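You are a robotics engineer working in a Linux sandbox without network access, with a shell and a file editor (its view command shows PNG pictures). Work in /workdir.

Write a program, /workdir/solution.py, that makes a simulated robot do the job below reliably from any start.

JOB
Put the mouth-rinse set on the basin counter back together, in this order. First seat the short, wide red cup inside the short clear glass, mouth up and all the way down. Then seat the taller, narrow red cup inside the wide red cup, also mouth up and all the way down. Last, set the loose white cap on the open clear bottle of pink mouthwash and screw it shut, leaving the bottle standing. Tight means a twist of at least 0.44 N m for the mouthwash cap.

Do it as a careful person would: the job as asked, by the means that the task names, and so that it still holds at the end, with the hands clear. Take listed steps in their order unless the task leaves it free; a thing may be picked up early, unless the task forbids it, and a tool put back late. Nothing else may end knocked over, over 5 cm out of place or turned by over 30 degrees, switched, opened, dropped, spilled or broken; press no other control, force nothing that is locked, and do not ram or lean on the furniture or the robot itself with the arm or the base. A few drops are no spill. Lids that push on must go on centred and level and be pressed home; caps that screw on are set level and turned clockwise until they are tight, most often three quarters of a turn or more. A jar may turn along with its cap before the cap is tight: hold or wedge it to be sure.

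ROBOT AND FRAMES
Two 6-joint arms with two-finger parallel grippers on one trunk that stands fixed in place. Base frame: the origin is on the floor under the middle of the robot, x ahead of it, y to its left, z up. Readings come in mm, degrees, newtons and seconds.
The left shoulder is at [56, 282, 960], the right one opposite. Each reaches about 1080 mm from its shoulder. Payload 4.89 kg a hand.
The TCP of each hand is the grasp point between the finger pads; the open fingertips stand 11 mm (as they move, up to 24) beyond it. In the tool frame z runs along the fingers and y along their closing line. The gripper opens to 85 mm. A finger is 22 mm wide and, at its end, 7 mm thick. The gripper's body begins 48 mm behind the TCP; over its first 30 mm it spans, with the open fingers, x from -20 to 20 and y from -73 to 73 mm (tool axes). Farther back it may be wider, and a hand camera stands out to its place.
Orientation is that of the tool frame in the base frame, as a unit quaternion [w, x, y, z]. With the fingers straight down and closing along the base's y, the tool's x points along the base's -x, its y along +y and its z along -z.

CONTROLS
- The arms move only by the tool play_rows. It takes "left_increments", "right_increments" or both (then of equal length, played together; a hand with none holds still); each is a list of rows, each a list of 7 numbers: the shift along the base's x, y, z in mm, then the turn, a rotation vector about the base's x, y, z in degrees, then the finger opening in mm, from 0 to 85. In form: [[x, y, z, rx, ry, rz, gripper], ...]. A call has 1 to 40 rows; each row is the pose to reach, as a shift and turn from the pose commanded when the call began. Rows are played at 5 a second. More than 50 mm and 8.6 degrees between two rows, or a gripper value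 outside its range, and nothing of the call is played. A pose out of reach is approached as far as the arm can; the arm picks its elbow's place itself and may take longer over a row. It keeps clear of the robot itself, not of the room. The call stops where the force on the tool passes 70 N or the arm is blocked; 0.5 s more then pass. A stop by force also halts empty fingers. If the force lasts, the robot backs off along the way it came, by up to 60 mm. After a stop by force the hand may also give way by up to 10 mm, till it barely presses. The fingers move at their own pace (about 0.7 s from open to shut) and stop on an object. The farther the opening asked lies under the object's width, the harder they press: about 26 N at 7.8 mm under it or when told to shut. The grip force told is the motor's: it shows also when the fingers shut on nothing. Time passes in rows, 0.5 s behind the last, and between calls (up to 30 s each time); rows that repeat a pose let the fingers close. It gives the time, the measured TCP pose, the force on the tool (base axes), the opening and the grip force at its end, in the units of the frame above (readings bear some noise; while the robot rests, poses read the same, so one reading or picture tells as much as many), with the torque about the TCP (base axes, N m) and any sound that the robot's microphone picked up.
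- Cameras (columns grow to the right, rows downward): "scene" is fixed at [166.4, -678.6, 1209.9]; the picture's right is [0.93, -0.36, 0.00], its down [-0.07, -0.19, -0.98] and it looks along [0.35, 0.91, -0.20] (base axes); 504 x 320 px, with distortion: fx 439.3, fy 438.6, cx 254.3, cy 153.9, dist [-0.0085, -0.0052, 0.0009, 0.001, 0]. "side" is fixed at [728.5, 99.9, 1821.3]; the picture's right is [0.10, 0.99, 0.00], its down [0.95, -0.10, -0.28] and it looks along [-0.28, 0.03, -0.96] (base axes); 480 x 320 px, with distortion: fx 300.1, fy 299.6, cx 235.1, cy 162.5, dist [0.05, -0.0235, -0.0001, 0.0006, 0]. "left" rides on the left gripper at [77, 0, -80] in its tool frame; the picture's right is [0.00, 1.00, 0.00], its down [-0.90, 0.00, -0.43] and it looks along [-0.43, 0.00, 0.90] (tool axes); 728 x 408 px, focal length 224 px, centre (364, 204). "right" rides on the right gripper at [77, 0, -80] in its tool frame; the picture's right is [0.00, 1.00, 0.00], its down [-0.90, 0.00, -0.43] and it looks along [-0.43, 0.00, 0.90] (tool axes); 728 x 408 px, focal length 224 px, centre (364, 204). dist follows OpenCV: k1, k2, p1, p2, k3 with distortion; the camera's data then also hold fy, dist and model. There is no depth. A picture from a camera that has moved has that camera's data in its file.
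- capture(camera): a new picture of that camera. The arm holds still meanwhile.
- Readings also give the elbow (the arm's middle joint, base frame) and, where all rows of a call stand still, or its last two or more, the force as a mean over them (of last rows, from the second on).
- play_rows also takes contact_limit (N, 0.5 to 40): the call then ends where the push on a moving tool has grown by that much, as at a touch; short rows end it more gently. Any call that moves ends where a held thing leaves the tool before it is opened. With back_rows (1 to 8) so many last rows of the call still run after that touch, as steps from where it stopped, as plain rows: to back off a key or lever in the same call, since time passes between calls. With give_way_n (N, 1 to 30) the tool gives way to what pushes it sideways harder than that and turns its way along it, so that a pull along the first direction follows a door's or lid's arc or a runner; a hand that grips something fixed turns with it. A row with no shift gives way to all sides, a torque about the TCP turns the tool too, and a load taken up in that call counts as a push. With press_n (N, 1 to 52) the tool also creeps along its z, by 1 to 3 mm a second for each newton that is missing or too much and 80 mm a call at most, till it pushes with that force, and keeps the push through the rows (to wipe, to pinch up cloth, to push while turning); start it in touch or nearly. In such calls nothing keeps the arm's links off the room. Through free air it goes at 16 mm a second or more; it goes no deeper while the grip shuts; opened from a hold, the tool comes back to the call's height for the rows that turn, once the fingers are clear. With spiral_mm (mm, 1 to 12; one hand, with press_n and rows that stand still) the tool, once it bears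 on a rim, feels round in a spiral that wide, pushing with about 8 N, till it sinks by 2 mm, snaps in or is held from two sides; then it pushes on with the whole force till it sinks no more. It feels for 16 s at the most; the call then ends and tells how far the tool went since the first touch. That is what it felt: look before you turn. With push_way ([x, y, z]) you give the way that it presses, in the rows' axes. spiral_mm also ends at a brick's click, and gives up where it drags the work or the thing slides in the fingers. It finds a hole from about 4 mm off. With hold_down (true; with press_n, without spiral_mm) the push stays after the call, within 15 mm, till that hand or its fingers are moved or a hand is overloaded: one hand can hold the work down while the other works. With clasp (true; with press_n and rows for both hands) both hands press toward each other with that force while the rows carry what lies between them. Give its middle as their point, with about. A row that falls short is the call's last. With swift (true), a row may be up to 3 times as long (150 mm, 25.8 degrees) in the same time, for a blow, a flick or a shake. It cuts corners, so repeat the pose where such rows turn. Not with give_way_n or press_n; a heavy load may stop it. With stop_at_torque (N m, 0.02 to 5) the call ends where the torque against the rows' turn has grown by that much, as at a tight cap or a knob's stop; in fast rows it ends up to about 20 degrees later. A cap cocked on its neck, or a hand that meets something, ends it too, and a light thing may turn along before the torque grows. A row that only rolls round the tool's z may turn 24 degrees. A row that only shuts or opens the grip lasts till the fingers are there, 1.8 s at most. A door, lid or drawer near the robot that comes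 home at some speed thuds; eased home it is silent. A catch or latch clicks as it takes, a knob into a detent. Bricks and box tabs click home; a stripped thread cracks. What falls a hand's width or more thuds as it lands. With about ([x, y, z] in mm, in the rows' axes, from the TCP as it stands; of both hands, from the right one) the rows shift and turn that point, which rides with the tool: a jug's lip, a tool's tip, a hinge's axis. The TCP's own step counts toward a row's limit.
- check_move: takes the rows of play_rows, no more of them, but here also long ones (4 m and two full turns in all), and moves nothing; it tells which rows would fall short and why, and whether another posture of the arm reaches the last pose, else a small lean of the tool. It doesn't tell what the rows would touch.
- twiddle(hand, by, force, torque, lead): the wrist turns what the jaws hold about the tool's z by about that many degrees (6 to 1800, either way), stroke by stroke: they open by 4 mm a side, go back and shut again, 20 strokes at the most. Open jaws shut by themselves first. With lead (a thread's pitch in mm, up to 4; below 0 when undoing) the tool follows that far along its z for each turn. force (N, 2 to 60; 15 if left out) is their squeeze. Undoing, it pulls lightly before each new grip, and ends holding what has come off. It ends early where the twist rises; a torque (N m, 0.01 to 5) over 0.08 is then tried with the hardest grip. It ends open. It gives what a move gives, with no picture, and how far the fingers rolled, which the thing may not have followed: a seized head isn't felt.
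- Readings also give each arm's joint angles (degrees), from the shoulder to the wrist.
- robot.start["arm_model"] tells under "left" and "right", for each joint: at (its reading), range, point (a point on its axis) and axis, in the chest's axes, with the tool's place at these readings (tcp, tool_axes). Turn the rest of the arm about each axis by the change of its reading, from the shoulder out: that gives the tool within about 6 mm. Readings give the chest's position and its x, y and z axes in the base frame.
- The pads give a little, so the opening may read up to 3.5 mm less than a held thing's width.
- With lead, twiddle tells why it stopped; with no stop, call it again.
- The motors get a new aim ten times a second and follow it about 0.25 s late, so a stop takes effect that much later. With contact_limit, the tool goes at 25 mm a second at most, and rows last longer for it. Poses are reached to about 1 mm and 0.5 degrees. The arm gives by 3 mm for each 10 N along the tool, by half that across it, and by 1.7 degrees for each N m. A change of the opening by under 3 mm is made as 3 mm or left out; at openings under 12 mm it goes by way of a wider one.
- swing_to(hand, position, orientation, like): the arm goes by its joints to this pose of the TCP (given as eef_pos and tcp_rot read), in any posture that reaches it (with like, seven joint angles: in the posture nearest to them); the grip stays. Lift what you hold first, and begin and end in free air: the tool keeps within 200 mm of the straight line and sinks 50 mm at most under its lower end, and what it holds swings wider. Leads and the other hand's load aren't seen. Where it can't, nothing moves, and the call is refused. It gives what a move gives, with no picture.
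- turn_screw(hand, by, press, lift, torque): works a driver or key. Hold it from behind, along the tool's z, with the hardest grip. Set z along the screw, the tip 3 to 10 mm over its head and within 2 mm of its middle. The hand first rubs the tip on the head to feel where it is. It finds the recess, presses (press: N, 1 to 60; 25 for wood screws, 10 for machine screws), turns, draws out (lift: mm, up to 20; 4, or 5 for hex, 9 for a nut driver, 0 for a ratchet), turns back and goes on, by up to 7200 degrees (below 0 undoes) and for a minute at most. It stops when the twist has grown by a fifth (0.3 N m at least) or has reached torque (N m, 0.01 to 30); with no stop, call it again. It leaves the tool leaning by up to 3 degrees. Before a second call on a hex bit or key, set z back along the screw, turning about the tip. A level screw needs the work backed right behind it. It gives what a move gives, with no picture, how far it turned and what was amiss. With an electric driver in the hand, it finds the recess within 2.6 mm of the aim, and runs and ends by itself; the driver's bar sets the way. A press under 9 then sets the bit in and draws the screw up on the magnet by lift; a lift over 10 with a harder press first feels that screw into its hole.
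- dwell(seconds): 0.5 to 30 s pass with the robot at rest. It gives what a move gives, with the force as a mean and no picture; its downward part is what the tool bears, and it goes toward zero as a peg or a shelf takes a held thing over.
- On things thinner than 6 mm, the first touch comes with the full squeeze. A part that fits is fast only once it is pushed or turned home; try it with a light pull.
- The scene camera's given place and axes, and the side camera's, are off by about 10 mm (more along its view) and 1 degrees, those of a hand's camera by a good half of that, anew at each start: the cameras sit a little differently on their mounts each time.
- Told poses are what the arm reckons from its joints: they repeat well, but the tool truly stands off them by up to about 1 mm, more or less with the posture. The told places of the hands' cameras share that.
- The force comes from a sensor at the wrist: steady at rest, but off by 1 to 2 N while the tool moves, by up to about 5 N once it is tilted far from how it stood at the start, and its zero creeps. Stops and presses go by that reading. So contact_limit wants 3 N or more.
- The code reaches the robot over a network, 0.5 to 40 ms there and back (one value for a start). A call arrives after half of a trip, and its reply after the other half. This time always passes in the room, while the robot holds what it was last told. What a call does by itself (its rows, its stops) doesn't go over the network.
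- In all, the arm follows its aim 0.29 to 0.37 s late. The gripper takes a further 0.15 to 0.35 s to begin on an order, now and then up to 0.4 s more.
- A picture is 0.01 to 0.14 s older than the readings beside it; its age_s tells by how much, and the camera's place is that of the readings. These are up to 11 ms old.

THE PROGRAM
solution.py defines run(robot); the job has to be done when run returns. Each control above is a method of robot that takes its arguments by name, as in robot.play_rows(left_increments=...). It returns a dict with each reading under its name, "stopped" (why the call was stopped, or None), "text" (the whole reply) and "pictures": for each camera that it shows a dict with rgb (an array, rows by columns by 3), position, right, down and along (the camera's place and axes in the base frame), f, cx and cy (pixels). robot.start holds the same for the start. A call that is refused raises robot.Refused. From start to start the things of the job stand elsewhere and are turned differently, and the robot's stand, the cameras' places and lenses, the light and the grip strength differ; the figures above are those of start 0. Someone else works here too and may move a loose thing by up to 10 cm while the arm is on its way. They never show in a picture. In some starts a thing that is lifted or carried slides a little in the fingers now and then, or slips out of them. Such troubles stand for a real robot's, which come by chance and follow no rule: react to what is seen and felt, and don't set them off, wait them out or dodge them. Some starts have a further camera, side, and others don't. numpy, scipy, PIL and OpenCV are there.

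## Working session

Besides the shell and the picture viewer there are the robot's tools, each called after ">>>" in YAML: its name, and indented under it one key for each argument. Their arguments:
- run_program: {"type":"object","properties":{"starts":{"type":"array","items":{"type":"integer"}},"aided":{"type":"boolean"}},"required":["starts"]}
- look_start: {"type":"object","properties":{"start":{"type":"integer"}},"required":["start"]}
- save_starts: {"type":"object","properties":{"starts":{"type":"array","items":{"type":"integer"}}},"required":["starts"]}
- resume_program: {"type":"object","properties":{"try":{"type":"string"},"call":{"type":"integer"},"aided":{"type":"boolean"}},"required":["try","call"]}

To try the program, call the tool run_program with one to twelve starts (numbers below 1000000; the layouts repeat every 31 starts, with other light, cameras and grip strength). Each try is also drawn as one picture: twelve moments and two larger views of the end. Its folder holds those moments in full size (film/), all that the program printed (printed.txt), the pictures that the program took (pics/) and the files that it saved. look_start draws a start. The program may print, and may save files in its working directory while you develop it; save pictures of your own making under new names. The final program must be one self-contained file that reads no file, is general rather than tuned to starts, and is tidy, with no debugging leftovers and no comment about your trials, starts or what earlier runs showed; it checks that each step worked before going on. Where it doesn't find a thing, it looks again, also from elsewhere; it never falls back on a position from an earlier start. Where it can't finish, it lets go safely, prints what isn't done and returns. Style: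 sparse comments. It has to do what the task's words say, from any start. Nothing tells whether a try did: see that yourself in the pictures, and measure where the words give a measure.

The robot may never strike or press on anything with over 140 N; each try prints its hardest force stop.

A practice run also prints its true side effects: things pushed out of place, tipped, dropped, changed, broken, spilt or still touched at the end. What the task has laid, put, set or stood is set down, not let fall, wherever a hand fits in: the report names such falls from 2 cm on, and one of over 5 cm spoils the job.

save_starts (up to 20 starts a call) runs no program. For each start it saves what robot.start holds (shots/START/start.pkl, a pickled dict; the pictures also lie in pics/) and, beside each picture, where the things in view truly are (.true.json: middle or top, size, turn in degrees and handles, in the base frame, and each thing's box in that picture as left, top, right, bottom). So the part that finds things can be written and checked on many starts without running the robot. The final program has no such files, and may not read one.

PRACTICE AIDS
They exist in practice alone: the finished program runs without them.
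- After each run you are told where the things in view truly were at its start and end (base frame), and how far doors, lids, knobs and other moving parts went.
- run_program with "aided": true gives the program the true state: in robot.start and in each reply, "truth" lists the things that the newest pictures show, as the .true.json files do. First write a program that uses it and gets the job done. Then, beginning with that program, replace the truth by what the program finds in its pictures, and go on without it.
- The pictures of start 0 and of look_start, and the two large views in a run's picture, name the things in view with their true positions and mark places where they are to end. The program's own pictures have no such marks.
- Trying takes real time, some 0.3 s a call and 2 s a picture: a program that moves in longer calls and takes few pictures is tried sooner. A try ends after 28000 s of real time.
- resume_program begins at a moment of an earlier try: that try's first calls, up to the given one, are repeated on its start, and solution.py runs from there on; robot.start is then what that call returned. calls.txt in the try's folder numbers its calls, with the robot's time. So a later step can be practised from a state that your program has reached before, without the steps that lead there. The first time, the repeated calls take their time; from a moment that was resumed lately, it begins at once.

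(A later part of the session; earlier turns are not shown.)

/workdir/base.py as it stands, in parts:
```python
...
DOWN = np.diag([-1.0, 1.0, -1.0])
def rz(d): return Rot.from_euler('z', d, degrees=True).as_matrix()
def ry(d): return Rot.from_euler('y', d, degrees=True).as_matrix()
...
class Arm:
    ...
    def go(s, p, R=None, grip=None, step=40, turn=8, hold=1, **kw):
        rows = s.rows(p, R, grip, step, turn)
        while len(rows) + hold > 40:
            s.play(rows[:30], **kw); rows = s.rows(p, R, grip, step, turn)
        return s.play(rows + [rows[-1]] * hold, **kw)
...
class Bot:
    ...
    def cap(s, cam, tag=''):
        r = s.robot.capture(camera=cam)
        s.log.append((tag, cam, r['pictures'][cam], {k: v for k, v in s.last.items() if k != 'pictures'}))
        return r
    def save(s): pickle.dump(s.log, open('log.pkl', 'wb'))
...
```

>>> run_program:
  starts: [1,5,7,8,9,10,11,12]
  aided: true

```text
start 1: the program ran to its end; ended at 67 s after 42 calls; force stops 0; side effects: mouthwash/cap is still touched; picture: runs/008_start1/film.png
truly, at the start (base frame, mm): wide rinse cup middle [389.0, -46.0, 849.0], turned 127.0 degrees; cup glass top [676.0, -64.0, 829.0], turned 37.0 degrees; tall rinse cup middle [516.0, -37.0, 858.0], turned 118.0 degrees; rinse cup top [389.0, -46.0, 828.0], turned 127.0 degrees; mouthwash bottle middle [780.0, -153.0, 922.0], turned -90.0 degrees; foam soap pump middle [823.0, -339.0, 980.0], slid to -0.0 (shut 0.0, open 7.0); mouthwash cap middle [400.0, 50.0, 844.0], turned -90.0 degrees; foam soap pump collar middle [826.0, -336.0, 949.0], turned -90.0 degrees; short glass middle [676.0, -64.0, 857.0], turned 37.0 degrees
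truly, at the end (base frame, mm): wide rinse cup middle [676.0, -64.0, 854.0], turned 127.0 degrees; cup glass top [676.0, -64.0, 829.0], turned 37.0 degrees; tall rinse cup middle [677.0, -64.0, 867.0], turned 117.0 degrees; rinse cup top [676.0, -64.0, 833.0], turned 127.0 degrees; mouthwash bottle middle [780.0, -153.0, 922.0], turned -90.0 degrees; mouthwash cap middle [749.0, -152.0, 1065.0], turned -76.0 degrees; face wash pump middle [833.0, 19.0, 1021.0], slid to -0.0 (shut 0.0, open 8.0); sprayer head middle [418.0, 570.0, 1083.0], turned -128.0 degrees; face wash pump collar middle [837.0, 19.0, 989.0], turned -18.0 degrees; foam soap pump middle [823.0, -339.0, 980.0], slid to -0.0 (shut 0.0, open 7.0); bathroom cleaner trigger middle [434.0, 591.0, 1075.0], turned to -0.0 degrees (shut 0.0, open 20.0); foam soap pump collar middle [826.0, -336.0, 949.0], turned -90.0 degrees; short glass middle [676.0, -64.0, 857.0], turned 37.0 degrees; face wash bottle middle [837.0, 19.0, 905.0], turned -18.0 degrees; ribbed fingertip towel middle [299.0, 591.0, 1071.0], its own corners [[227.0, 595.0, 980.0], [368.0, 590.0, 986.0], [367.0, 603.0, 985.0], [225.0, 600.0, 984.0]], 12% lying open; foam soap dispenser middle [826.0, -336.0, 883.0], turned -90.0 degrees
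truly, parts that move: foam soap pump slides from 0 (shut) to 7 (open) mm: -0 at the start, -0 to -0 on the way, -0 at the end; bathroom cleaner trigger turns from 0 (shut) to 20 (open) degrees: -0 at the start, -0 to -0 on the way, -0 at the end; red reset button slides from 0 (shut) to 3 (open) mm: -0 at the start, -0 to -0 on the way, -0 at the end; black test button slides from 0 (shut) to 3 (open) mm: -0 at the start, -0 to -0 on the way, -0 at the end; hand soap pump slides from 0 (shut) to 14 (open) mm: -0 at the start, -0 to -0 on the way, -0 at the end; face wash pump slides from 0 (shut) to 8 (open) mm: -0 at the start, -0 to -0 on the way, -0 at the end
wide d[1,0,-29]0 g[0,0,-28]1 l[0,0,-29]2 c[0,0,-28]1 lo[-1,-1,-28]2 seat883.2[0,0,-28]1 end[0,0,-131]0
tall d[0,0,-38]0 g[0,0,-39]0 l[0,0,-39]1 c[0,0,-39]1 lo[0,0,-38]1 seat906.0[0,0,-39]1 end[2,0,-117]0
mout g[0,0,-6]1 l[-1,0,-6]1 c[0,0,-5]1

start 5: the program ran to its end; ended at 66 s after 42 calls; force stops 0; side effects: mouthwash/cap is still touched; picture: runs/008_start5/film.png
truly, at the start (base frame, mm): wide rinse cup middle [420.0, -46.0, 849.0], turned -82.0 degrees; cup glass top [614.0, -86.0, 829.0], turned 45.0 degrees; tall rinse cup middle [492.0, -111.0, 858.0], turned -162.0 degrees; rinse cup top [420.0, -46.0, 828.0], turned -82.0 degrees; mouthwash bottle middle [726.0, -120.0, 922.0], turned -90.0 degrees; mouthwash cap middle [400.0, 50.0, 844.0], turned -90.0 degrees; foam soap pump middle [769.0, -306.0, 980.0], slid to -0.0 (shut 0.0, open 7.0); foam soap pump collar middle [772.0, -303.0, 949.0], turned -90.0 degrees; short glass middle [614.0, -86.0, 857.0], turned 45.0 degrees; face wash pump middle [833.0, 19.0, 1021.0], slid to -0.0 (shut 0.0, open 8.0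); faucet lever middle [790.0, 225.0, 928.0], turned to -0.0 degrees (shut 0.0, open 28.0); face wash pump collar middle [837.0, 19.0, 989.0], turned -18.0 degrees; foam soap dispenser middle [772.0, -303.0, 883.0], turned -90.0 degrees
truly, at the end (base frame, mm): wide rinse cup middle [518.0, -42.0, 849.0], turned -79.0 degrees; cup glass top [614.0, -86.0, 829.0], turned 45.0 degrees; tall rinse cup middle [613.0, -86.0, 863.0], turned -163.0 degrees; rinse cup top [518.0, -42.0, 828.0], turned -79.0 degrees; mouthwash bottle middle [726.0, -120.0, 922.0], turned -90.0 degrees; mouthwash cap middle [696.0, -119.0, 1068.0], turned -102.0 degrees; sprayer head middle [418.0, 570.0, 1083.0], turned -128.0 degrees; face wash pump middle [833.0, 19.0, 1021.0], slid to -0.0 (shut 0.0, open 8.0); face wash pump collar middle [837.0, 19.0, 989.0], turned -18.0 degrees; foam soap pump middle [769.0, -306.0, 980.0], slid to -0.0 (shut 0.0, open 7.0); bathroom cleaner trigger middle [434.0, 591.0, 1075.0], turned to -0.0 degrees (shut 0.0, open 20.0); foam soap pump collar middle [772.0, -303.0, 949.0], turned -90.0 degrees; short glass middle [614.0, -86.0, 857.0], turned 45.0 degrees; face wash bottle middle [837.0, 19.0, 905.0], turned -18.0 degrees; ribbed fingertip towel middle [299.0, 591.0, 1071.0], its own corners [[227.0, 595.0, 980.0], [368.0, 590.0, 986.0], [367.0, 603.0, 985.0], [225.0, 600.0, 984.0]], 12% lying open; foam soap dispenser middle [772.0, -303.0, 883.0], turned -90.0 degrees
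truly, parts that move: foam soap pump slides from 0 (shut) to 7 (open) mm: -0 at the start, -0 to -0 on the way, -0 at the end; face wash pump slides from 0 (shut) to 8 (open) mm: -0 at the start, -0 to -0 on the way, -0 at the end; faucet lever turns from 0 (shut) to 28 (open) degrees: -0 at the start, -0 to -0 on the way, -0 at the end; bathroom cleaner trigger turns from 0 (shut) to 20 (open) degrees: -0 at the start, -0 to -0 on the way, -0 at the end; hand soap pump slides from 0 (shut) to 14 (open) mm: -0 at the start, -0 to -0 on the way, -0 at the end
wide d[98,4,-29]0 g[98,4,-29]0 l[98,4,-136]0 c[-95,44,-136]0 lo[-96,43,-50]0 seat876.4[-97,45,-27]0 end[-96,44,-136]0
tall d[0,0,-38]0 g[0,0,-38]0 l[-1,0,-39]0 c[0,0,-39]1 lo[-1,0,-38]1 seat901.6[-1,0,-39]0 end[0,0,-122]0
mout g[0,0,-6]1 l[0,0,-6]1 c[0,1,-3]1

start 7: the program ran to its end; ended at 68 s after 46 calls; force stops 0; side effects: mouthwash/cap is still touched; picture: runs/008_start7/film.png
truly, at the start (base frame, mm): wide rinse cup middle [403.0, 9.0, 849.0], turned -158.0 degrees; cup glass top [691.0, 37.0, 829.0], turned -176.0 degrees; tall rinse cup middle [611.0, 17.0, 858.0], turned 7.0 degrees; rinse cup top [403.0, 9.0, 828.0], turned -158.0 degrees; mouthwash bottle middle [780.0, 27.0, 922.0], turned -90.0 degrees; mouthwash cap middle [400.0, 150.0, 844.0], turned -90.0 degrees
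truly, at the end (base frame, mm): wide rinse cup middle [691.0, 38.0, 854.0], turned -158.0 degrees; cup glass top [691.0, 37.0, 829.0], turned -176.0 degrees; tall rinse cup middle [692.0, 37.0, 867.0], turned 6.0 degrees; rinse cup top [691.0, 38.0, 833.0], turned -158.0 degrees; mouthwash bottle middle [780.0, 27.0, 922.0], turned -90.0 degrees; mouthwash cap middle [750.0, 27.0, 1063.0], turned -78.0 degrees; face wash pump middle [833.0, 120.0, 1021.0], slid to -0.0 (shut 0.0, open 8.0); face wash pump collar middle [837.0, 119.0, 989.0], turned -18.0 degrees; foam soap pump middle [823.0, -159.0, 980.0], slid to -0.0 (shut 0.0, open 7.0); face wash bottle middle [837.0, 119.0, 905.0], turned -18.0 degrees; short glass middle [691.0, 37.0, 857.0], turned -176.0 degrees; foam soap pump collar middle [826.0, -156.0, 949.0], turned -90.0 degrees; sprayer head middle [417.0, 671.0, 1083.0], turned -128.0 degrees; foam soap dispenser middle [826.0, -156.0, 883.0], turned -90.0 degrees; bathroom cleaner trigger middle [434.0, 691.0, 1075.0], turned to -0.0 degrees (shut 0.0, open 20.0); towel ring top [296.0, 691.0, 1147.0], turned -90.0 degrees
truly, parts that move: bathroom cleaner trigger turns from 0 (shut) to 20 (open) degrees: -0 at the start, -0 to -0 on the way, -0 at the end; hand soap pump slides from 0 (shut) to 14 (open) mm: -0 at the start, -0 to -0 on the way, -0 at the end; lotion pump slides from 0 (shut) to 8 (open) mm: -0 at the start, -0 to -0 on the way, -0 at the end; faucet lever turns from 0 (shut) to 28 (open) degrees: -0 at the start, -0 to -0 on the way, -0 at the end; face wash pump slides from 0 (shut) to 8 (open) mm: -0 at the start, -0 to -0 on the way, -0 at the end; foam soap pump slides from 0 (shut) to 7 (open) mm: -0 at the start, -0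 to -0 on the way, -0 at the end; faucet temperature swivel turns from -45 (shut) to 45 (open) degrees: -0 at the start, -0 to -0 on the way, -0 at the end
moved wide rinse cup [403.0, 9.0, 849.0] [474.0, 7.0, 849.0] 0 9.3
moved wide rinse cup [474.0, 7.0, 849.0] [484.0, 7.0, 849.0] 0 10.6
wide d[1,1,-29]0 g[0,1,-28]1 l[0,0,-29]2 c[0,0,-28]1 lo[0,1,-28]1 seat882.9[0,1,-29]1 end[0,1,-131]0
tall d[1,0,-38]0 g[1,0,-38]0 l[1,0,-38]0 c[1,0,-38]0 lo[1,0,-38]0 seat905.4[1,0,-38]0 end[1,0,-118]0
mout g[0,0,-7]0 l[-1,0,-7]0 c[0,0,-6]0

start 8: the program ran to its end; ended at 68 s after 42 calls; force stops 0; side effects: none; picture: runs/008_start8/film.png
truly, at the start (base frame, mm): wide rinse cup middle [397.0, -29.0, 849.0], turned -136.0 degrees; cup glass top [725.0, -57.0, 829.0], turned 101.0 degrees; tall rinse cup middle [524.0, -68.0, 858.0], turned -31.0 degrees; rinse cup top [397.0, -29.0, 828.0], turned -136.0 degrees; mouthwash bottle middle [780.0, -166.0, 922.0], turned -90.0 degrees; foam soap pump middle [823.0, -352.0, 980.0], slid to -0.0 (shut 0.0, open 7.0); mouthwash cap middle [400.0, 50.0, 844.0], turned -90.0 degrees; foam soap pump collar middle [826.0, -349.0, 949.0], turned -90.0 degrees; foam soap dispenser middle [826.0, -349.0, 883.0], turned -90.0 degrees; face wash pump middle [833.0, 19.0, 1021.0], slid to -0.0 (shut 0.0, open 8.0); faucet lever middle [790.0, 225.0, 928.0], turned to -0.0 degrees (shut 0.0, open 28.0); sprayer head middle [418.0, 570.0, 1083.0], turned -128.0 degrees; face wash pump collar middle [837.0, 19.0, 989.0], turned -18.0 degrees
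truly, at the end (base frame, mm): wide rinse cup middle [725.0, -56.0, 854.0], turned -136.0 degrees; cup glass top [725.0, -57.0, 829.0], turned 101.0 degrees; tall rinse cup middle [725.0, -57.0, 867.0], turned -31.0 degrees; rinse cup top [725.0, -56.0, 833.0], turned -136.0 degrees; mouthwash bottle middle [780.0, -166.0, 922.0], turned -90.0 degrees; sprayer head middle [418.0, 570.0, 1083.0], turned -128.0 degrees; face wash pump middle [833.0, 19.0, 1021.0], slid to -0.0 (shut 0.0, open 8.0); face wash pump collar middle [837.0, 19.0, 989.0], turned -18.0 degrees; foam soap pump middle [823.0, -352.0, 980.0], slid to -0.0 (shut 0.0, open 7.0); foam soap pump collar middle [826.0, -349.0, 949.0], turned -90.0 degrees; short glass middle [725.0, -57.0, 857.0], turned 101.0 degrees; towel ring top [296.0, 591.0, 1147.0], turned -90.0 degrees; ribbed fingertip towel middle [299.0, 591.0, 1071.0], its own corners [[227.0, 595.0, 980.0], [368.0, 590.0, 986.0], [367.0, 603.0, 985.0], [225.0, 600.0, 984.0]], 12% lying open; face wash bottle middle [837.0, 19.0, 905.0], turned -18.0 degrees; foam soap dispenser middle [826.0, -349.0, 883.0], turned -90.0 degrees; hand soap pump middle [706.0, 516.0, 1024.0], slid to -0.0 (shut 0.0, open 14.0)
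truly, parts that move: foam soap pump slides from 0 (shut) to 7 (open) mm: -0 at the start, -0 to -0 on the way, -0 at the end; face wash pump slides from 0 (shut) to 8 (open) mm: -0 at the start, -0 to -0 on the way, -0 at the end; faucet lever turns from 0 (shut) to 28 (open) degrees: -0 at the start, -0 to -0 on the way, -0 at the end; bathroom cleaner trigger turns from 0 (shut) to 20 (open) degrees: -0 at the start, -0 to -0 on the way, -0 at the end; hand soap pump slides from 0 (shut) to 14 (open) mm: -0 at the start, -0 to -0 on the way, -0 at the end; lotion pump slides from 0 (shut) to 8 (open) mm: -0 at the start, -0 to -0 on the way, -0 at the end; faucet temperature swivel turns from -45 (shut) to 45 (open) degrees: -0 at the start, -0 to -0 on the way, -0 at the end; drain lift rod slides from 0 (shut) to 22 (open) mm: -0 at the start, -0 to -0 on the way, -0 at the end
wide d[0,0,-29]0 g[0,0,-29]0 l[0,1,-28]0 c[0,1,-29]0 lo[-1,0,-29]0 seat882.8[0,1,-29]0 end[0,1,-131]0
tall d[0,0,-38]0 g[0,0,-39]0 l[0,0,-39]1 c[1,0,-39]1 lo[0,0,-40]0 seat906.0[1,0,-39]0 end[0,0,-118]0
STOP right stopped in row 12 (right hand): the held thing left the tool; the commanded pose is now the measured one
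mout g[0,0,-7]0 l[-3,22,-219]12['heard:thud'] cNoneNone

start 9: the program ran to its end; ended at 64 s after 42 calls; force stops 0; side effects: mouthwash/cap is still touched; picture: runs/008_start9/film.png
truly, at the start (base frame, mm): wide rinse cup middle [415.0, -10.0, 849.0], turned -56.0 degrees; cup glass top [694.0, -13.0, 829.0], turned 36.0 degrees; tall rinse cup middle [550.0, -25.0, 858.0], turned 5.0 degrees; rinse cup top [415.0, -10.0, 828.0], turned -56.0 degrees; mouthwash bottle middle [780.0, -30.0, 922.0], turned -90.0 degrees; foam soap pump middle [823.0, -216.0, 980.0], slid to -0.0 (shut 0.0, open 7.0); foam soap pump collar middle [826.0, -213.0, 949.0], turned -90.0 degrees; short glass middle [694.0, -13.0, 857.0], turned 36.0 degrees; mouthwash cap middle [400.0, 100.0, 844.0], turned -90.0 degrees; face wash pump middle [833.0, 70.0, 1021.0], slid to -0.0 (shut 0.0, open 8.0); face wash pump collar middle [837.0, 69.0, 989.0], turned -18.0 degrees; foam soap dispenser middle [826.0, -213.0, 883.0], turned -90.0 degrees
truly, at the end (base frame, mm): wide rinse cup middle [695.0, -13.0, 854.0], turned -55.0 degrees; cup glass top [694.0, -13.0, 829.0], turned 36.0 degrees; tall rinse cup middle [695.0, -14.0, 867.0], turned 5.0 degrees; rinse cup top [695.0, -13.0, 833.0], turned -55.0 degrees; mouthwash bottle middle [780.0, -30.0, 922.0], turned -90.0 degrees; mouthwash cap middle [750.0, -30.0, 1063.0], turned -90.0 degrees; face wash pump middle [833.0, 70.0, 1021.0], slid to -0.0 (shut 0.0, open 8.0); face wash pump collar middle [837.0, 69.0, 989.0], turned -18.0 degrees; foam soap pump middle [823.0, -216.0, 980.0], slid to -0.0 (shut 0.0, open 7.0); short glass middle [694.0, -13.0, 857.0], turned 36.0 degrees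; face wash bottle middle [837.0, 69.0, 905.0], turned -18.0 degrees; foam soap pump collar middle [826.0, -213.0, 949.0], turned -90.0 degrees; sprayer head middle [417.0, 621.0, 1083.0], turned -128.0 degrees; bathroom cleaner trigger middle [434.0, 641.0, 1075.0], turned to -0.0 degrees (shut 0.0, open 20.0); towel ring top [296.0, 641.0, 1147.0], turned -90.0 degrees; foam soap dispenser middle [826.0, -213.0, 883.0], turned -90.0 degrees
truly, parts that move: foam soap pump slides from 0 (shut) to 7 (open) mm: -0 at the start, -0 to -0 on the way, -0 at the end; face wash pump slides from 0 (shut) to 8 (open) mm: -0 at the start, -0 to -0 on the way, -0 at the end; bathroom cleaner trigger turns from 0 (shut) to 20 (open) degrees: -0 at the start, -0 to -0 on the way, -0 at the end; red reset button slides from 0 (shut) to 3 (open) mm: -0 at the start, -0 to -0 on the way, -0 at the end; black test button slides from 0 (shut) to 3 (open) mm: -0 at the start, -0 to -0 on the way, -0 at the end; hand soap pump slides from 0 (shut) to 14 (open) mm: -0 at the start, -0 to -0 on the way, -0 at the end; faucet lever turns from 0 (shut) to 28 (open) degrees: -0 at the start, -0 to -0 on the way, -0 at the end
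wide d[0,0,-29]0 g[1,0,-28]2 l[0,0,-29]2 c[1,0,-28]2 lo[1,0,-28]2 seat882.4[0,0,-28]0 end[1,0,-132]0
tall d[0,0,-38]0 g[1,0,-38]0 l[0,0,-38]1 c[1,0,-38]1 lo[0,0,-38]1 seat905.0[1,0,-38]0 end[1,-1,-118]0
mout g[0,0,-8]0 l[-1,0,-7]1 c[0,0,-6]0

start 10: the program ran to its end; ended at 64 s after 42 calls; force stops 0; side effects: mouthwash/cap tipped; picture: runs/008_start10/film.png
truly, at the start (base frame, mm): wide rinse cup middle [366.0, 15.0, 849.0], turned 19.0 degrees; cup glass top [640.0, -12.0, 829.0], turned 104.0 degrees; tall rinse cup middle [556.0, -7.0, 858.0], turned -27.0 degrees; rinse cup top [366.0, 15.0, 828.0], turned 19.0 degrees; mouthwash bottle middle [728.0, -20.0, 922.0], turned -90.0 degrees; face wash pump middle [833.0, 119.0, 1021.0], slid to -0.0 (shut 0.0, open 8.0); mouthwash cap middle [400.0, 150.0, 844.0], turned -90.0 degrees; face wash pump collar middle [837.0, 119.0, 989.0], turned -18.0 degrees; faucet lever middle [790.0, 325.0, 928.0], turned to -0.0 degrees (shut 0.0, open 28.0); short glass middle [640.0, -12.0, 857.0], turned 104.0 degrees; faucet temperature swivel middle [807.0, 325.0, 899.0], turned to -0.0 degrees (shut -45.0, open 45.0); foam soap pump middle [771.0, -206.0, 980.0], slid to -0.0 (shut 0.0, open 7.0); face wash bottle middle [837.0, 119.0, 905.0], turned -18.0 degrees
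truly, at the end (base frame, mm): wide rinse cup middle [425.0, 9.0, 849.0], turned 18.0 degrees; cup glass top [640.0, -12.0, 829.0], turned 104.0 degrees; tall rinse cup middle [640.0, -12.0, 863.0], turned -27.0 degrees; rinse cup top [425.0, 9.0, 828.0], turned 18.0 degrees; mouthwash bottle middle [728.0, -20.0, 922.0], turned -90.0 degrees; face wash pump middle [833.0, 119.0, 1021.0], slid to -0.0 (shut 0.0, open 8.0); face wash pump collar middle [837.0, 119.0, 989.0], turned -18.0 degrees; foam soap pump middle [771.0, -206.0, 980.0], slid to -0.0 (shut 0.0, open 7.0); short glass middle [640.0, -12.0, 857.0], turned 104.0 degrees; foam soap pump collar middle [774.0, -203.0, 949.0], turned -90.0 degrees; face wash bottle middle [837.0, 119.0, 905.0], turned -18.0 degrees; sprayer head middle [418.0, 670.0, 1083.0], turned -128.0 degrees; foam soap dispenser middle [774.0, -203.0, 883.0], turned -90.0 degrees; bathroom cleaner trigger middle [434.0, 691.0, 1075.0], turned to -0.0 degrees (shut 0.0, open 20.0); towel ring top [296.0, 691.0, 1147.0], turned -90.0 degrees; ribbed fingertip towel middle [299.0, 691.0, 1071.0], its own corners [[227.0, 695.0, 980.0], [368.0, 690.0, 986.0], [367.0, 703.0, 985.0], [225.0, 700.0, 984.0]], 12% lying open
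truly, parts that move: face wash pump slides from 0 (shut) to 8 (open) mm: -0 at the start, -0 to -0 on the way, -0 at the end; faucet lever turns from 0 (shut) to 28 (open) degrees: -0 at the start, -0 to -0 on the way, -0 at the end; faucet temperature swivel turns from -45 (shut) to 45 (open) degrees: -0 at the start, -0 to -0 on the way, -0 at the end; foam soap pump slides from 0 (shut) to 7 (open) mm: -0 at the start, -0 to -0 on the way, -0 at the end; bathroom cleaner trigger turns from 0 (shut) to 20 (open) degrees: -0 at the start, -0 to -0 on the way, -0 at the end; hand soap pump slides from 0 (shut) to 14 (open) mm: -0 at the start, -0 to -0 on the way, -0 at the end; lotion pump slides from 0 (shut) to 8 (open) mm: -0 at the start, -0 to -0 on the way, -0 at the end
wide d[58,-6,-28]0 g[58,-6,-28]0 l[59,-5,-136]0 c[-215,20,-136]0 lo[-215,21,-51]0 seat876.8[-215,20,-28]0 end[-215,21,-136]0
tall d[0,0,-38]0 g[0,0,-38]0 l[0,0,-38]0 c[-1,-1,-39]0 lo[0,0,-39]0 seat901.7[0,0,-39]0 end[0,0,-122]0
STOP right stopped in row 12 (right hand): the held thing left the tool; the commanded pose is now the measured one
mout g[0,-1,-6]1 l[-6,64,-222]94['heard:thud'] cNoneNone

start 11: the program ran to its end; ended at 69 s after 42 calls; force stops 0; side effects: mouthwash/cap is still touched; picture: runs/008_start11/film.png
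truly, at the start (base frame, mm): wide rinse cup middle [306.0, 26.0, 849.0], turned 9.0 degrees; cup glass top [647.0, -65.0, 829.0], turned -31.0 degrees; tall rinse cup middle [496.0, -38.0, 858.0], turned 151.0 degrees; rinse cup top [306.0, 26.0, 828.0], turned 9.0 degrees; mouthwash bottle middle [730.0, -110.0, 922.0], turned -90.0 degrees; face wash pump middle [783.0, 69.0, 1021.0], slid to -0.0 (shut 0.0, open 8.0); foam soap pump middle [773.0, -296.0, 980.0], slid to -0.0 (shut 0.0, open 7.0); faucet lever middle [740.0, 275.0, 928.0], turned to -0.0 degrees (shut 0.0, open 28.0); face wash pump collar middle [787.0, 69.0, 989.0], turned -18.0 degrees; foam soap pump collar middle [776.0, -293.0, 949.0], turned -90.0 degrees; faucet temperature swivel middle [757.0, 275.0, 899.0], turned to -0.0 degrees (shut -45.0, open 45.0); mouthwash cap middle [350.0, 100.0, 844.0], turned -90.0 degrees; short glass middle [647.0, -65.0, 857.0], turned -31.0 degrees; face wash bottle middle [787.0, 69.0, 905.0], turned -18.0 degrees; drain lift rod middle [798.0, 275.0, 863.0], slid to -0.0 (shut 0.0, open 22.0); foam soap dispenser middle [776.0, -293.0, 883.0], turned -90.0 degrees
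truly, at the end (base frame, mm): wide rinse cup middle [647.0, -65.0, 854.0], turned 10.0 degrees; cup glass top [647.0, -65.0, 829.0], turned -31.0 degrees; tall rinse cup middle [648.0, -66.0, 867.0], turned 151.0 degrees; rinse cup top [647.0, -65.0, 833.0], turned 10.0 degrees; mouthwash bottle middle [730.0, -110.0, 922.0], turned -90.0 degrees; mouthwash cap middle [699.0, -110.0, 1065.0], turned -81.0 degrees; face wash pump middle [783.0, 69.0, 1021.0], slid to -0.0 (shut 0.0, open 8.0); face wash pump collar middle [787.0, 69.0, 989.0], turned -18.0 degrees; foam soap pump middle [773.0, -296.0, 980.0], slid to -0.0 (shut 0.0, open 7.0); short glass middle [647.0, -65.0, 857.0], turned -31.0 degrees; foam soap pump collar middle [776.0, -293.0, 949.0], turned -90.0 degrees; sprayer head middle [368.0, 620.0, 1083.0], turned -128.0 degrees; face wash bottle middle [787.0, 69.0, 905.0], turned -18.0 degrees; bathroom cleaner trigger middle [384.0, 641.0, 1075.0], turned to -0.0 degrees (shut 0.0, open 20.0); foam soap dispenser middle [776.0, -293.0, 883.0], turned -90.0 degrees; towel ring top [246.0, 641.0, 1147.0], turned -90.0 degrees
truly, parts that move: face wash pump slides from 0 (shut) to 8 (open) mm: -0 at the start, -0 to -0 on the way, -0 at the end; foam soap pump slides from 0 (shut) to 7 (open) mm: -0 at the start, -0 to -0 on the way, -0 at the end; faucet lever turns from 0 (shut) to 28 (open) degrees: -0 at the start, -0 to -0 on the way, -0 at the end; faucet temperature swivel turns from -45 (shut) to 45 (open) degrees: -0 at the start, -0 to -0 on the way, -0 at the end; drain lift rod slides from 0 (shut) to 22 (open) mm: -0 at the start, -0 to -0 on the way, -0 at the end; hand soap pump slides from 0 (shut) to 14 (open) mm: -0 at the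 start, -0 to -0 on the way, -0 at the end; lotion pump slides from 0 (shut) to 8 (open) mm: -0 at the start, -0 to -0 on the way, -0 at the end; bathroom cleaner trigger turns from 0 (shut) to 20 (open) degrees: -0 at the start, -0 to -0 on the way, -0 at the end
wide d[0,0,-29]0 g[1,0,-29]1 l[1,0,-29]1 c[1,0,-28]1 lo[1,0,-29]1 seat883.0[0,-1,-29]0 end[0,0,-131]0
tall d[0,0,-38]0 g[1,0,-39]1 l[1,-1,-39]1 c[1,0,-38]1 lo[0,-1,-38]1 seat905.7[0,0,-39]0 end[2,-1,-118]0
mout g[0,0,-6]1 l[-1,0,-7]1 c[-1,0,-5]1

start 12: the program ran to its end; ended at 69 s after 46 calls; force stops 0; side effects: mouthwash/cap is still touched; picture: runs/008_start12/film.png
truly, at the start (base frame, mm): wide rinse cup middle [419.0, 31.0, 849.0], turned 107.0 degrees; cup glass top [625.0, 12.0, 829.0], turned -43.0 degrees; tall rinse cup middle [420.0, -61.0, 858.0], turned 81.0 degrees; rinse cup top [419.0, 31.0, 828.0], turned 107.0 degrees; mouthwash bottle middle [730.0, -26.0, 922.0], turned -90.0 degrees; faucet lever middle [740.0, 275.0, 928.0], turned to -0.0 degrees (shut 0.0, open 28.0); sprayer head middle [368.0, 620.0, 1083.0], turned -128.0 degrees; hand soap pump middle [656.0, 566.0, 1024.0], slid to -0.0 (shut 0.0, open 14.0); face wash pump middle [783.0, 69.0, 1021.0], slid to -0.0 (shut 0.0, open 8.0); foam soap pump middle [773.0, -212.0, 980.0], slid to -0.0 (shut 0.0, open 7.0); lotion pump middle [766.0, 502.0, 1014.0], slid to -0.0 (shut 0.0, open 8.0); face wash pump collar middle [787.0, 69.0, 989.0], turned -18.0 degrees; bathroom cleaner trigger middle [384.0, 641.0, 1075.0], turned to -0.0 degrees (shut 0.0, open 20.0); faucet temperature swivel middle [757.0, 275.0, 899.0], turned to -0.0 degrees (shut -45.0, open 45.0); hand soap pump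 collar middle [662.0, 572.0, 984.0], turned -30.0 degrees; foam soap pump collar middle [776.0, -209.0, 949.0], turned -90.0 degrees
truly, at the end (base frame, mm): wide rinse cup middle [625.0, 12.0, 854.0], turned 83.0 degrees; cup glass top [625.0, 12.0, 829.0], turned -43.0 degrees; tall rinse cup middle [625.0, 12.0, 867.0], turned 82.0 degrees; rinse cup top [625.0, 12.0, 833.0], turned 83.0 degrees; mouthwash bottle middle [730.0, -26.0, 922.0], turned -90.0 degrees; mouthwash cap middle [699.0, -26.0, 1063.0], turned -90.0 degrees; face wash pump middle [783.0, 69.0, 1021.0], slid to -0.0 (shut 0.0, open 8.0); face wash pump collar middle [787.0, 69.0, 989.0], turned -18.0 degrees; foam soap pump middle [773.0, -212.0, 980.0], slid to -0.0 (shut 0.0, open 7.0); face wash bottle middle [787.0, 69.0, 905.0], turned -18.0 degrees; foam soap pump collar middle [776.0, -209.0, 949.0], turned -90.0 degrees; short glass middle [625.0, 12.0, 857.0], turned -43.0 degrees; sprayer head middle [368.0, 620.0, 1083.0], turned -128.0 degrees; bathroom cleaner trigger middle [384.0, 641.0, 1075.0], turned to -0.0 degrees (shut 0.0, open 20.0); foam soap dispenser middle [776.0, -209.0, 883.0], turned -90.0 degrees; towel ring top [246.0, 641.0, 1147.0], turned -90.0 degrees
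truly, parts that move: faucet lever turns from 0 (shut) to 28 (open) degrees: -0 at the start, -0 to -0 on the way, -0 at the end; hand soap pump slides from 0 (shut) to 14 (open) mm: -0 at the start, -0 to -0 on the way, -0 at the end; face wash pump slides from 0 (shut) to 8 (open) mm: -0 at the start, -0 to -0 on the way, -0 at the end; foam soap pump slides from 0 (shut) to 7 (open) mm: -0 at the start, -0 to -0 on the way, -0 at the end; lotion pump slides from 0 (shut) to 8 (open) mm: -0 at the start, -0 to -0 on the way, -0 at the end; bathroom cleaner trigger turns from 0 (shut) to 20 (open) degrees: -0 at the start, -0 to -0 on the way, -0 at the end; faucet temperature swivel turns from -45 (shut) to 45 (open) degrees: -0 at the start, -0 to -0 on the way, -0 at the end
moved wide rinse cup [419.0, 31.0, 849.0] [364.0, 35.0, 849.0] 0 8.6
moved wide rinse cup [364.0, 35.0, 849.0] [324.0, 40.0, 849.0] 0 9.9
wide d[0,0,-29]0 g[1,0,-28]2 l[1,0,-29]2 c[0,0,-28]2 lo[0,0,-29]2 seat882.5[0,0,-28]0 end[0,0,-132]0
tall d[-1,0,-38]0 g[0,0,-39]0 l[0,-1,-39]0 c[0,-1,-38]0 lo[-1,-1,-38]0 seat905.6[0,0,-39]0 end[0,0,-118]0
mout g[0,-1,-6]1 l[-1,-1,-7]1 c[-1,0,-7]1
```

```bash
cd /workdir; sed -i "s/s.log.append((tag, cam, r\['pictures'\]\[cam\], {k: v for k, v in s.last.items() if k != 'pictures'}))/s.log.append((tag, cam, r['pictures'][cam], {k: v for k, v in s.last.items() if k != 'pictures'}, r.get('truth')))/" base.py
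cat > e8.py <<'E'
CAM = np.array([77., 0, -80]); ALONG = np.array([-0.4305, 0, 0.9026])
def aim(P, dist, yaw, tilt):
    R = rz(yaw) @ ry(tilt) @ DOWN
    return np.array(P) - dist * R @ ALONG - R @ CAM, R
def run(robot):
    b = Bot(robot); A = b.right; B = b.left
    B.go([420, 380, 1220], DOWN)
    T = {}
    def cap(tag):
        r = b.cap('right', tag)
        T.update({t['name']: t for t in r['truth']})
    for P, d, yaw, tilt in [((560, 20, 824), 400, 0, 0), ((540, 20, 824), 350, 40, 20), ((560, 20, 824), 380, 85, 5), ((620, 20, 824), 420, 40, -15),
                            ((600, 20, 824), 370, 0, 22), ((620, 20, 824), 420, -40, -15), ((560, 0, 824), 380, -85, 5), ((500, 0, 824), 350, -40, 20)]:
        A.go(*aim(P, d, yaw, tilt)); cap('cal')
    c = np.array(T['mouthwash bottle']['centre'])
    for dx, dy, z, yaw, tilt in [(-110, -20, 1110, 0, -10), (-35, -15, 1075, 0, -8), (-35, -15, 1075, 60, -8), (-35, -15, 1075, -60, 0)]:
        A.go([c[0] + dx, c[1] + dy, z], rz(yaw) @ ry(tilt) @ DOWN); cap('bottle')
    A.go([560, 0, 1080], DOWN)
    for n in ['short glass', 'wide rinse cup', 'tall rinse cup', 'mouthwash cap']:
        c = T[n]['centre']
        A.go([c[0], c[1], 1010], DOWN, grip=0 if n[0] != 'm' else 66); cap(n)
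        c = T[n]['centre']
        A.go([c[0], c[1], T[n]['foot_top_z'][1] + 50], DOWN); cap(n)
        A.go([c[0], c[1], 1000], DOWN)
    b.save()
E
cat base.py e8.py > solution.py
```

```text
(no output)
```

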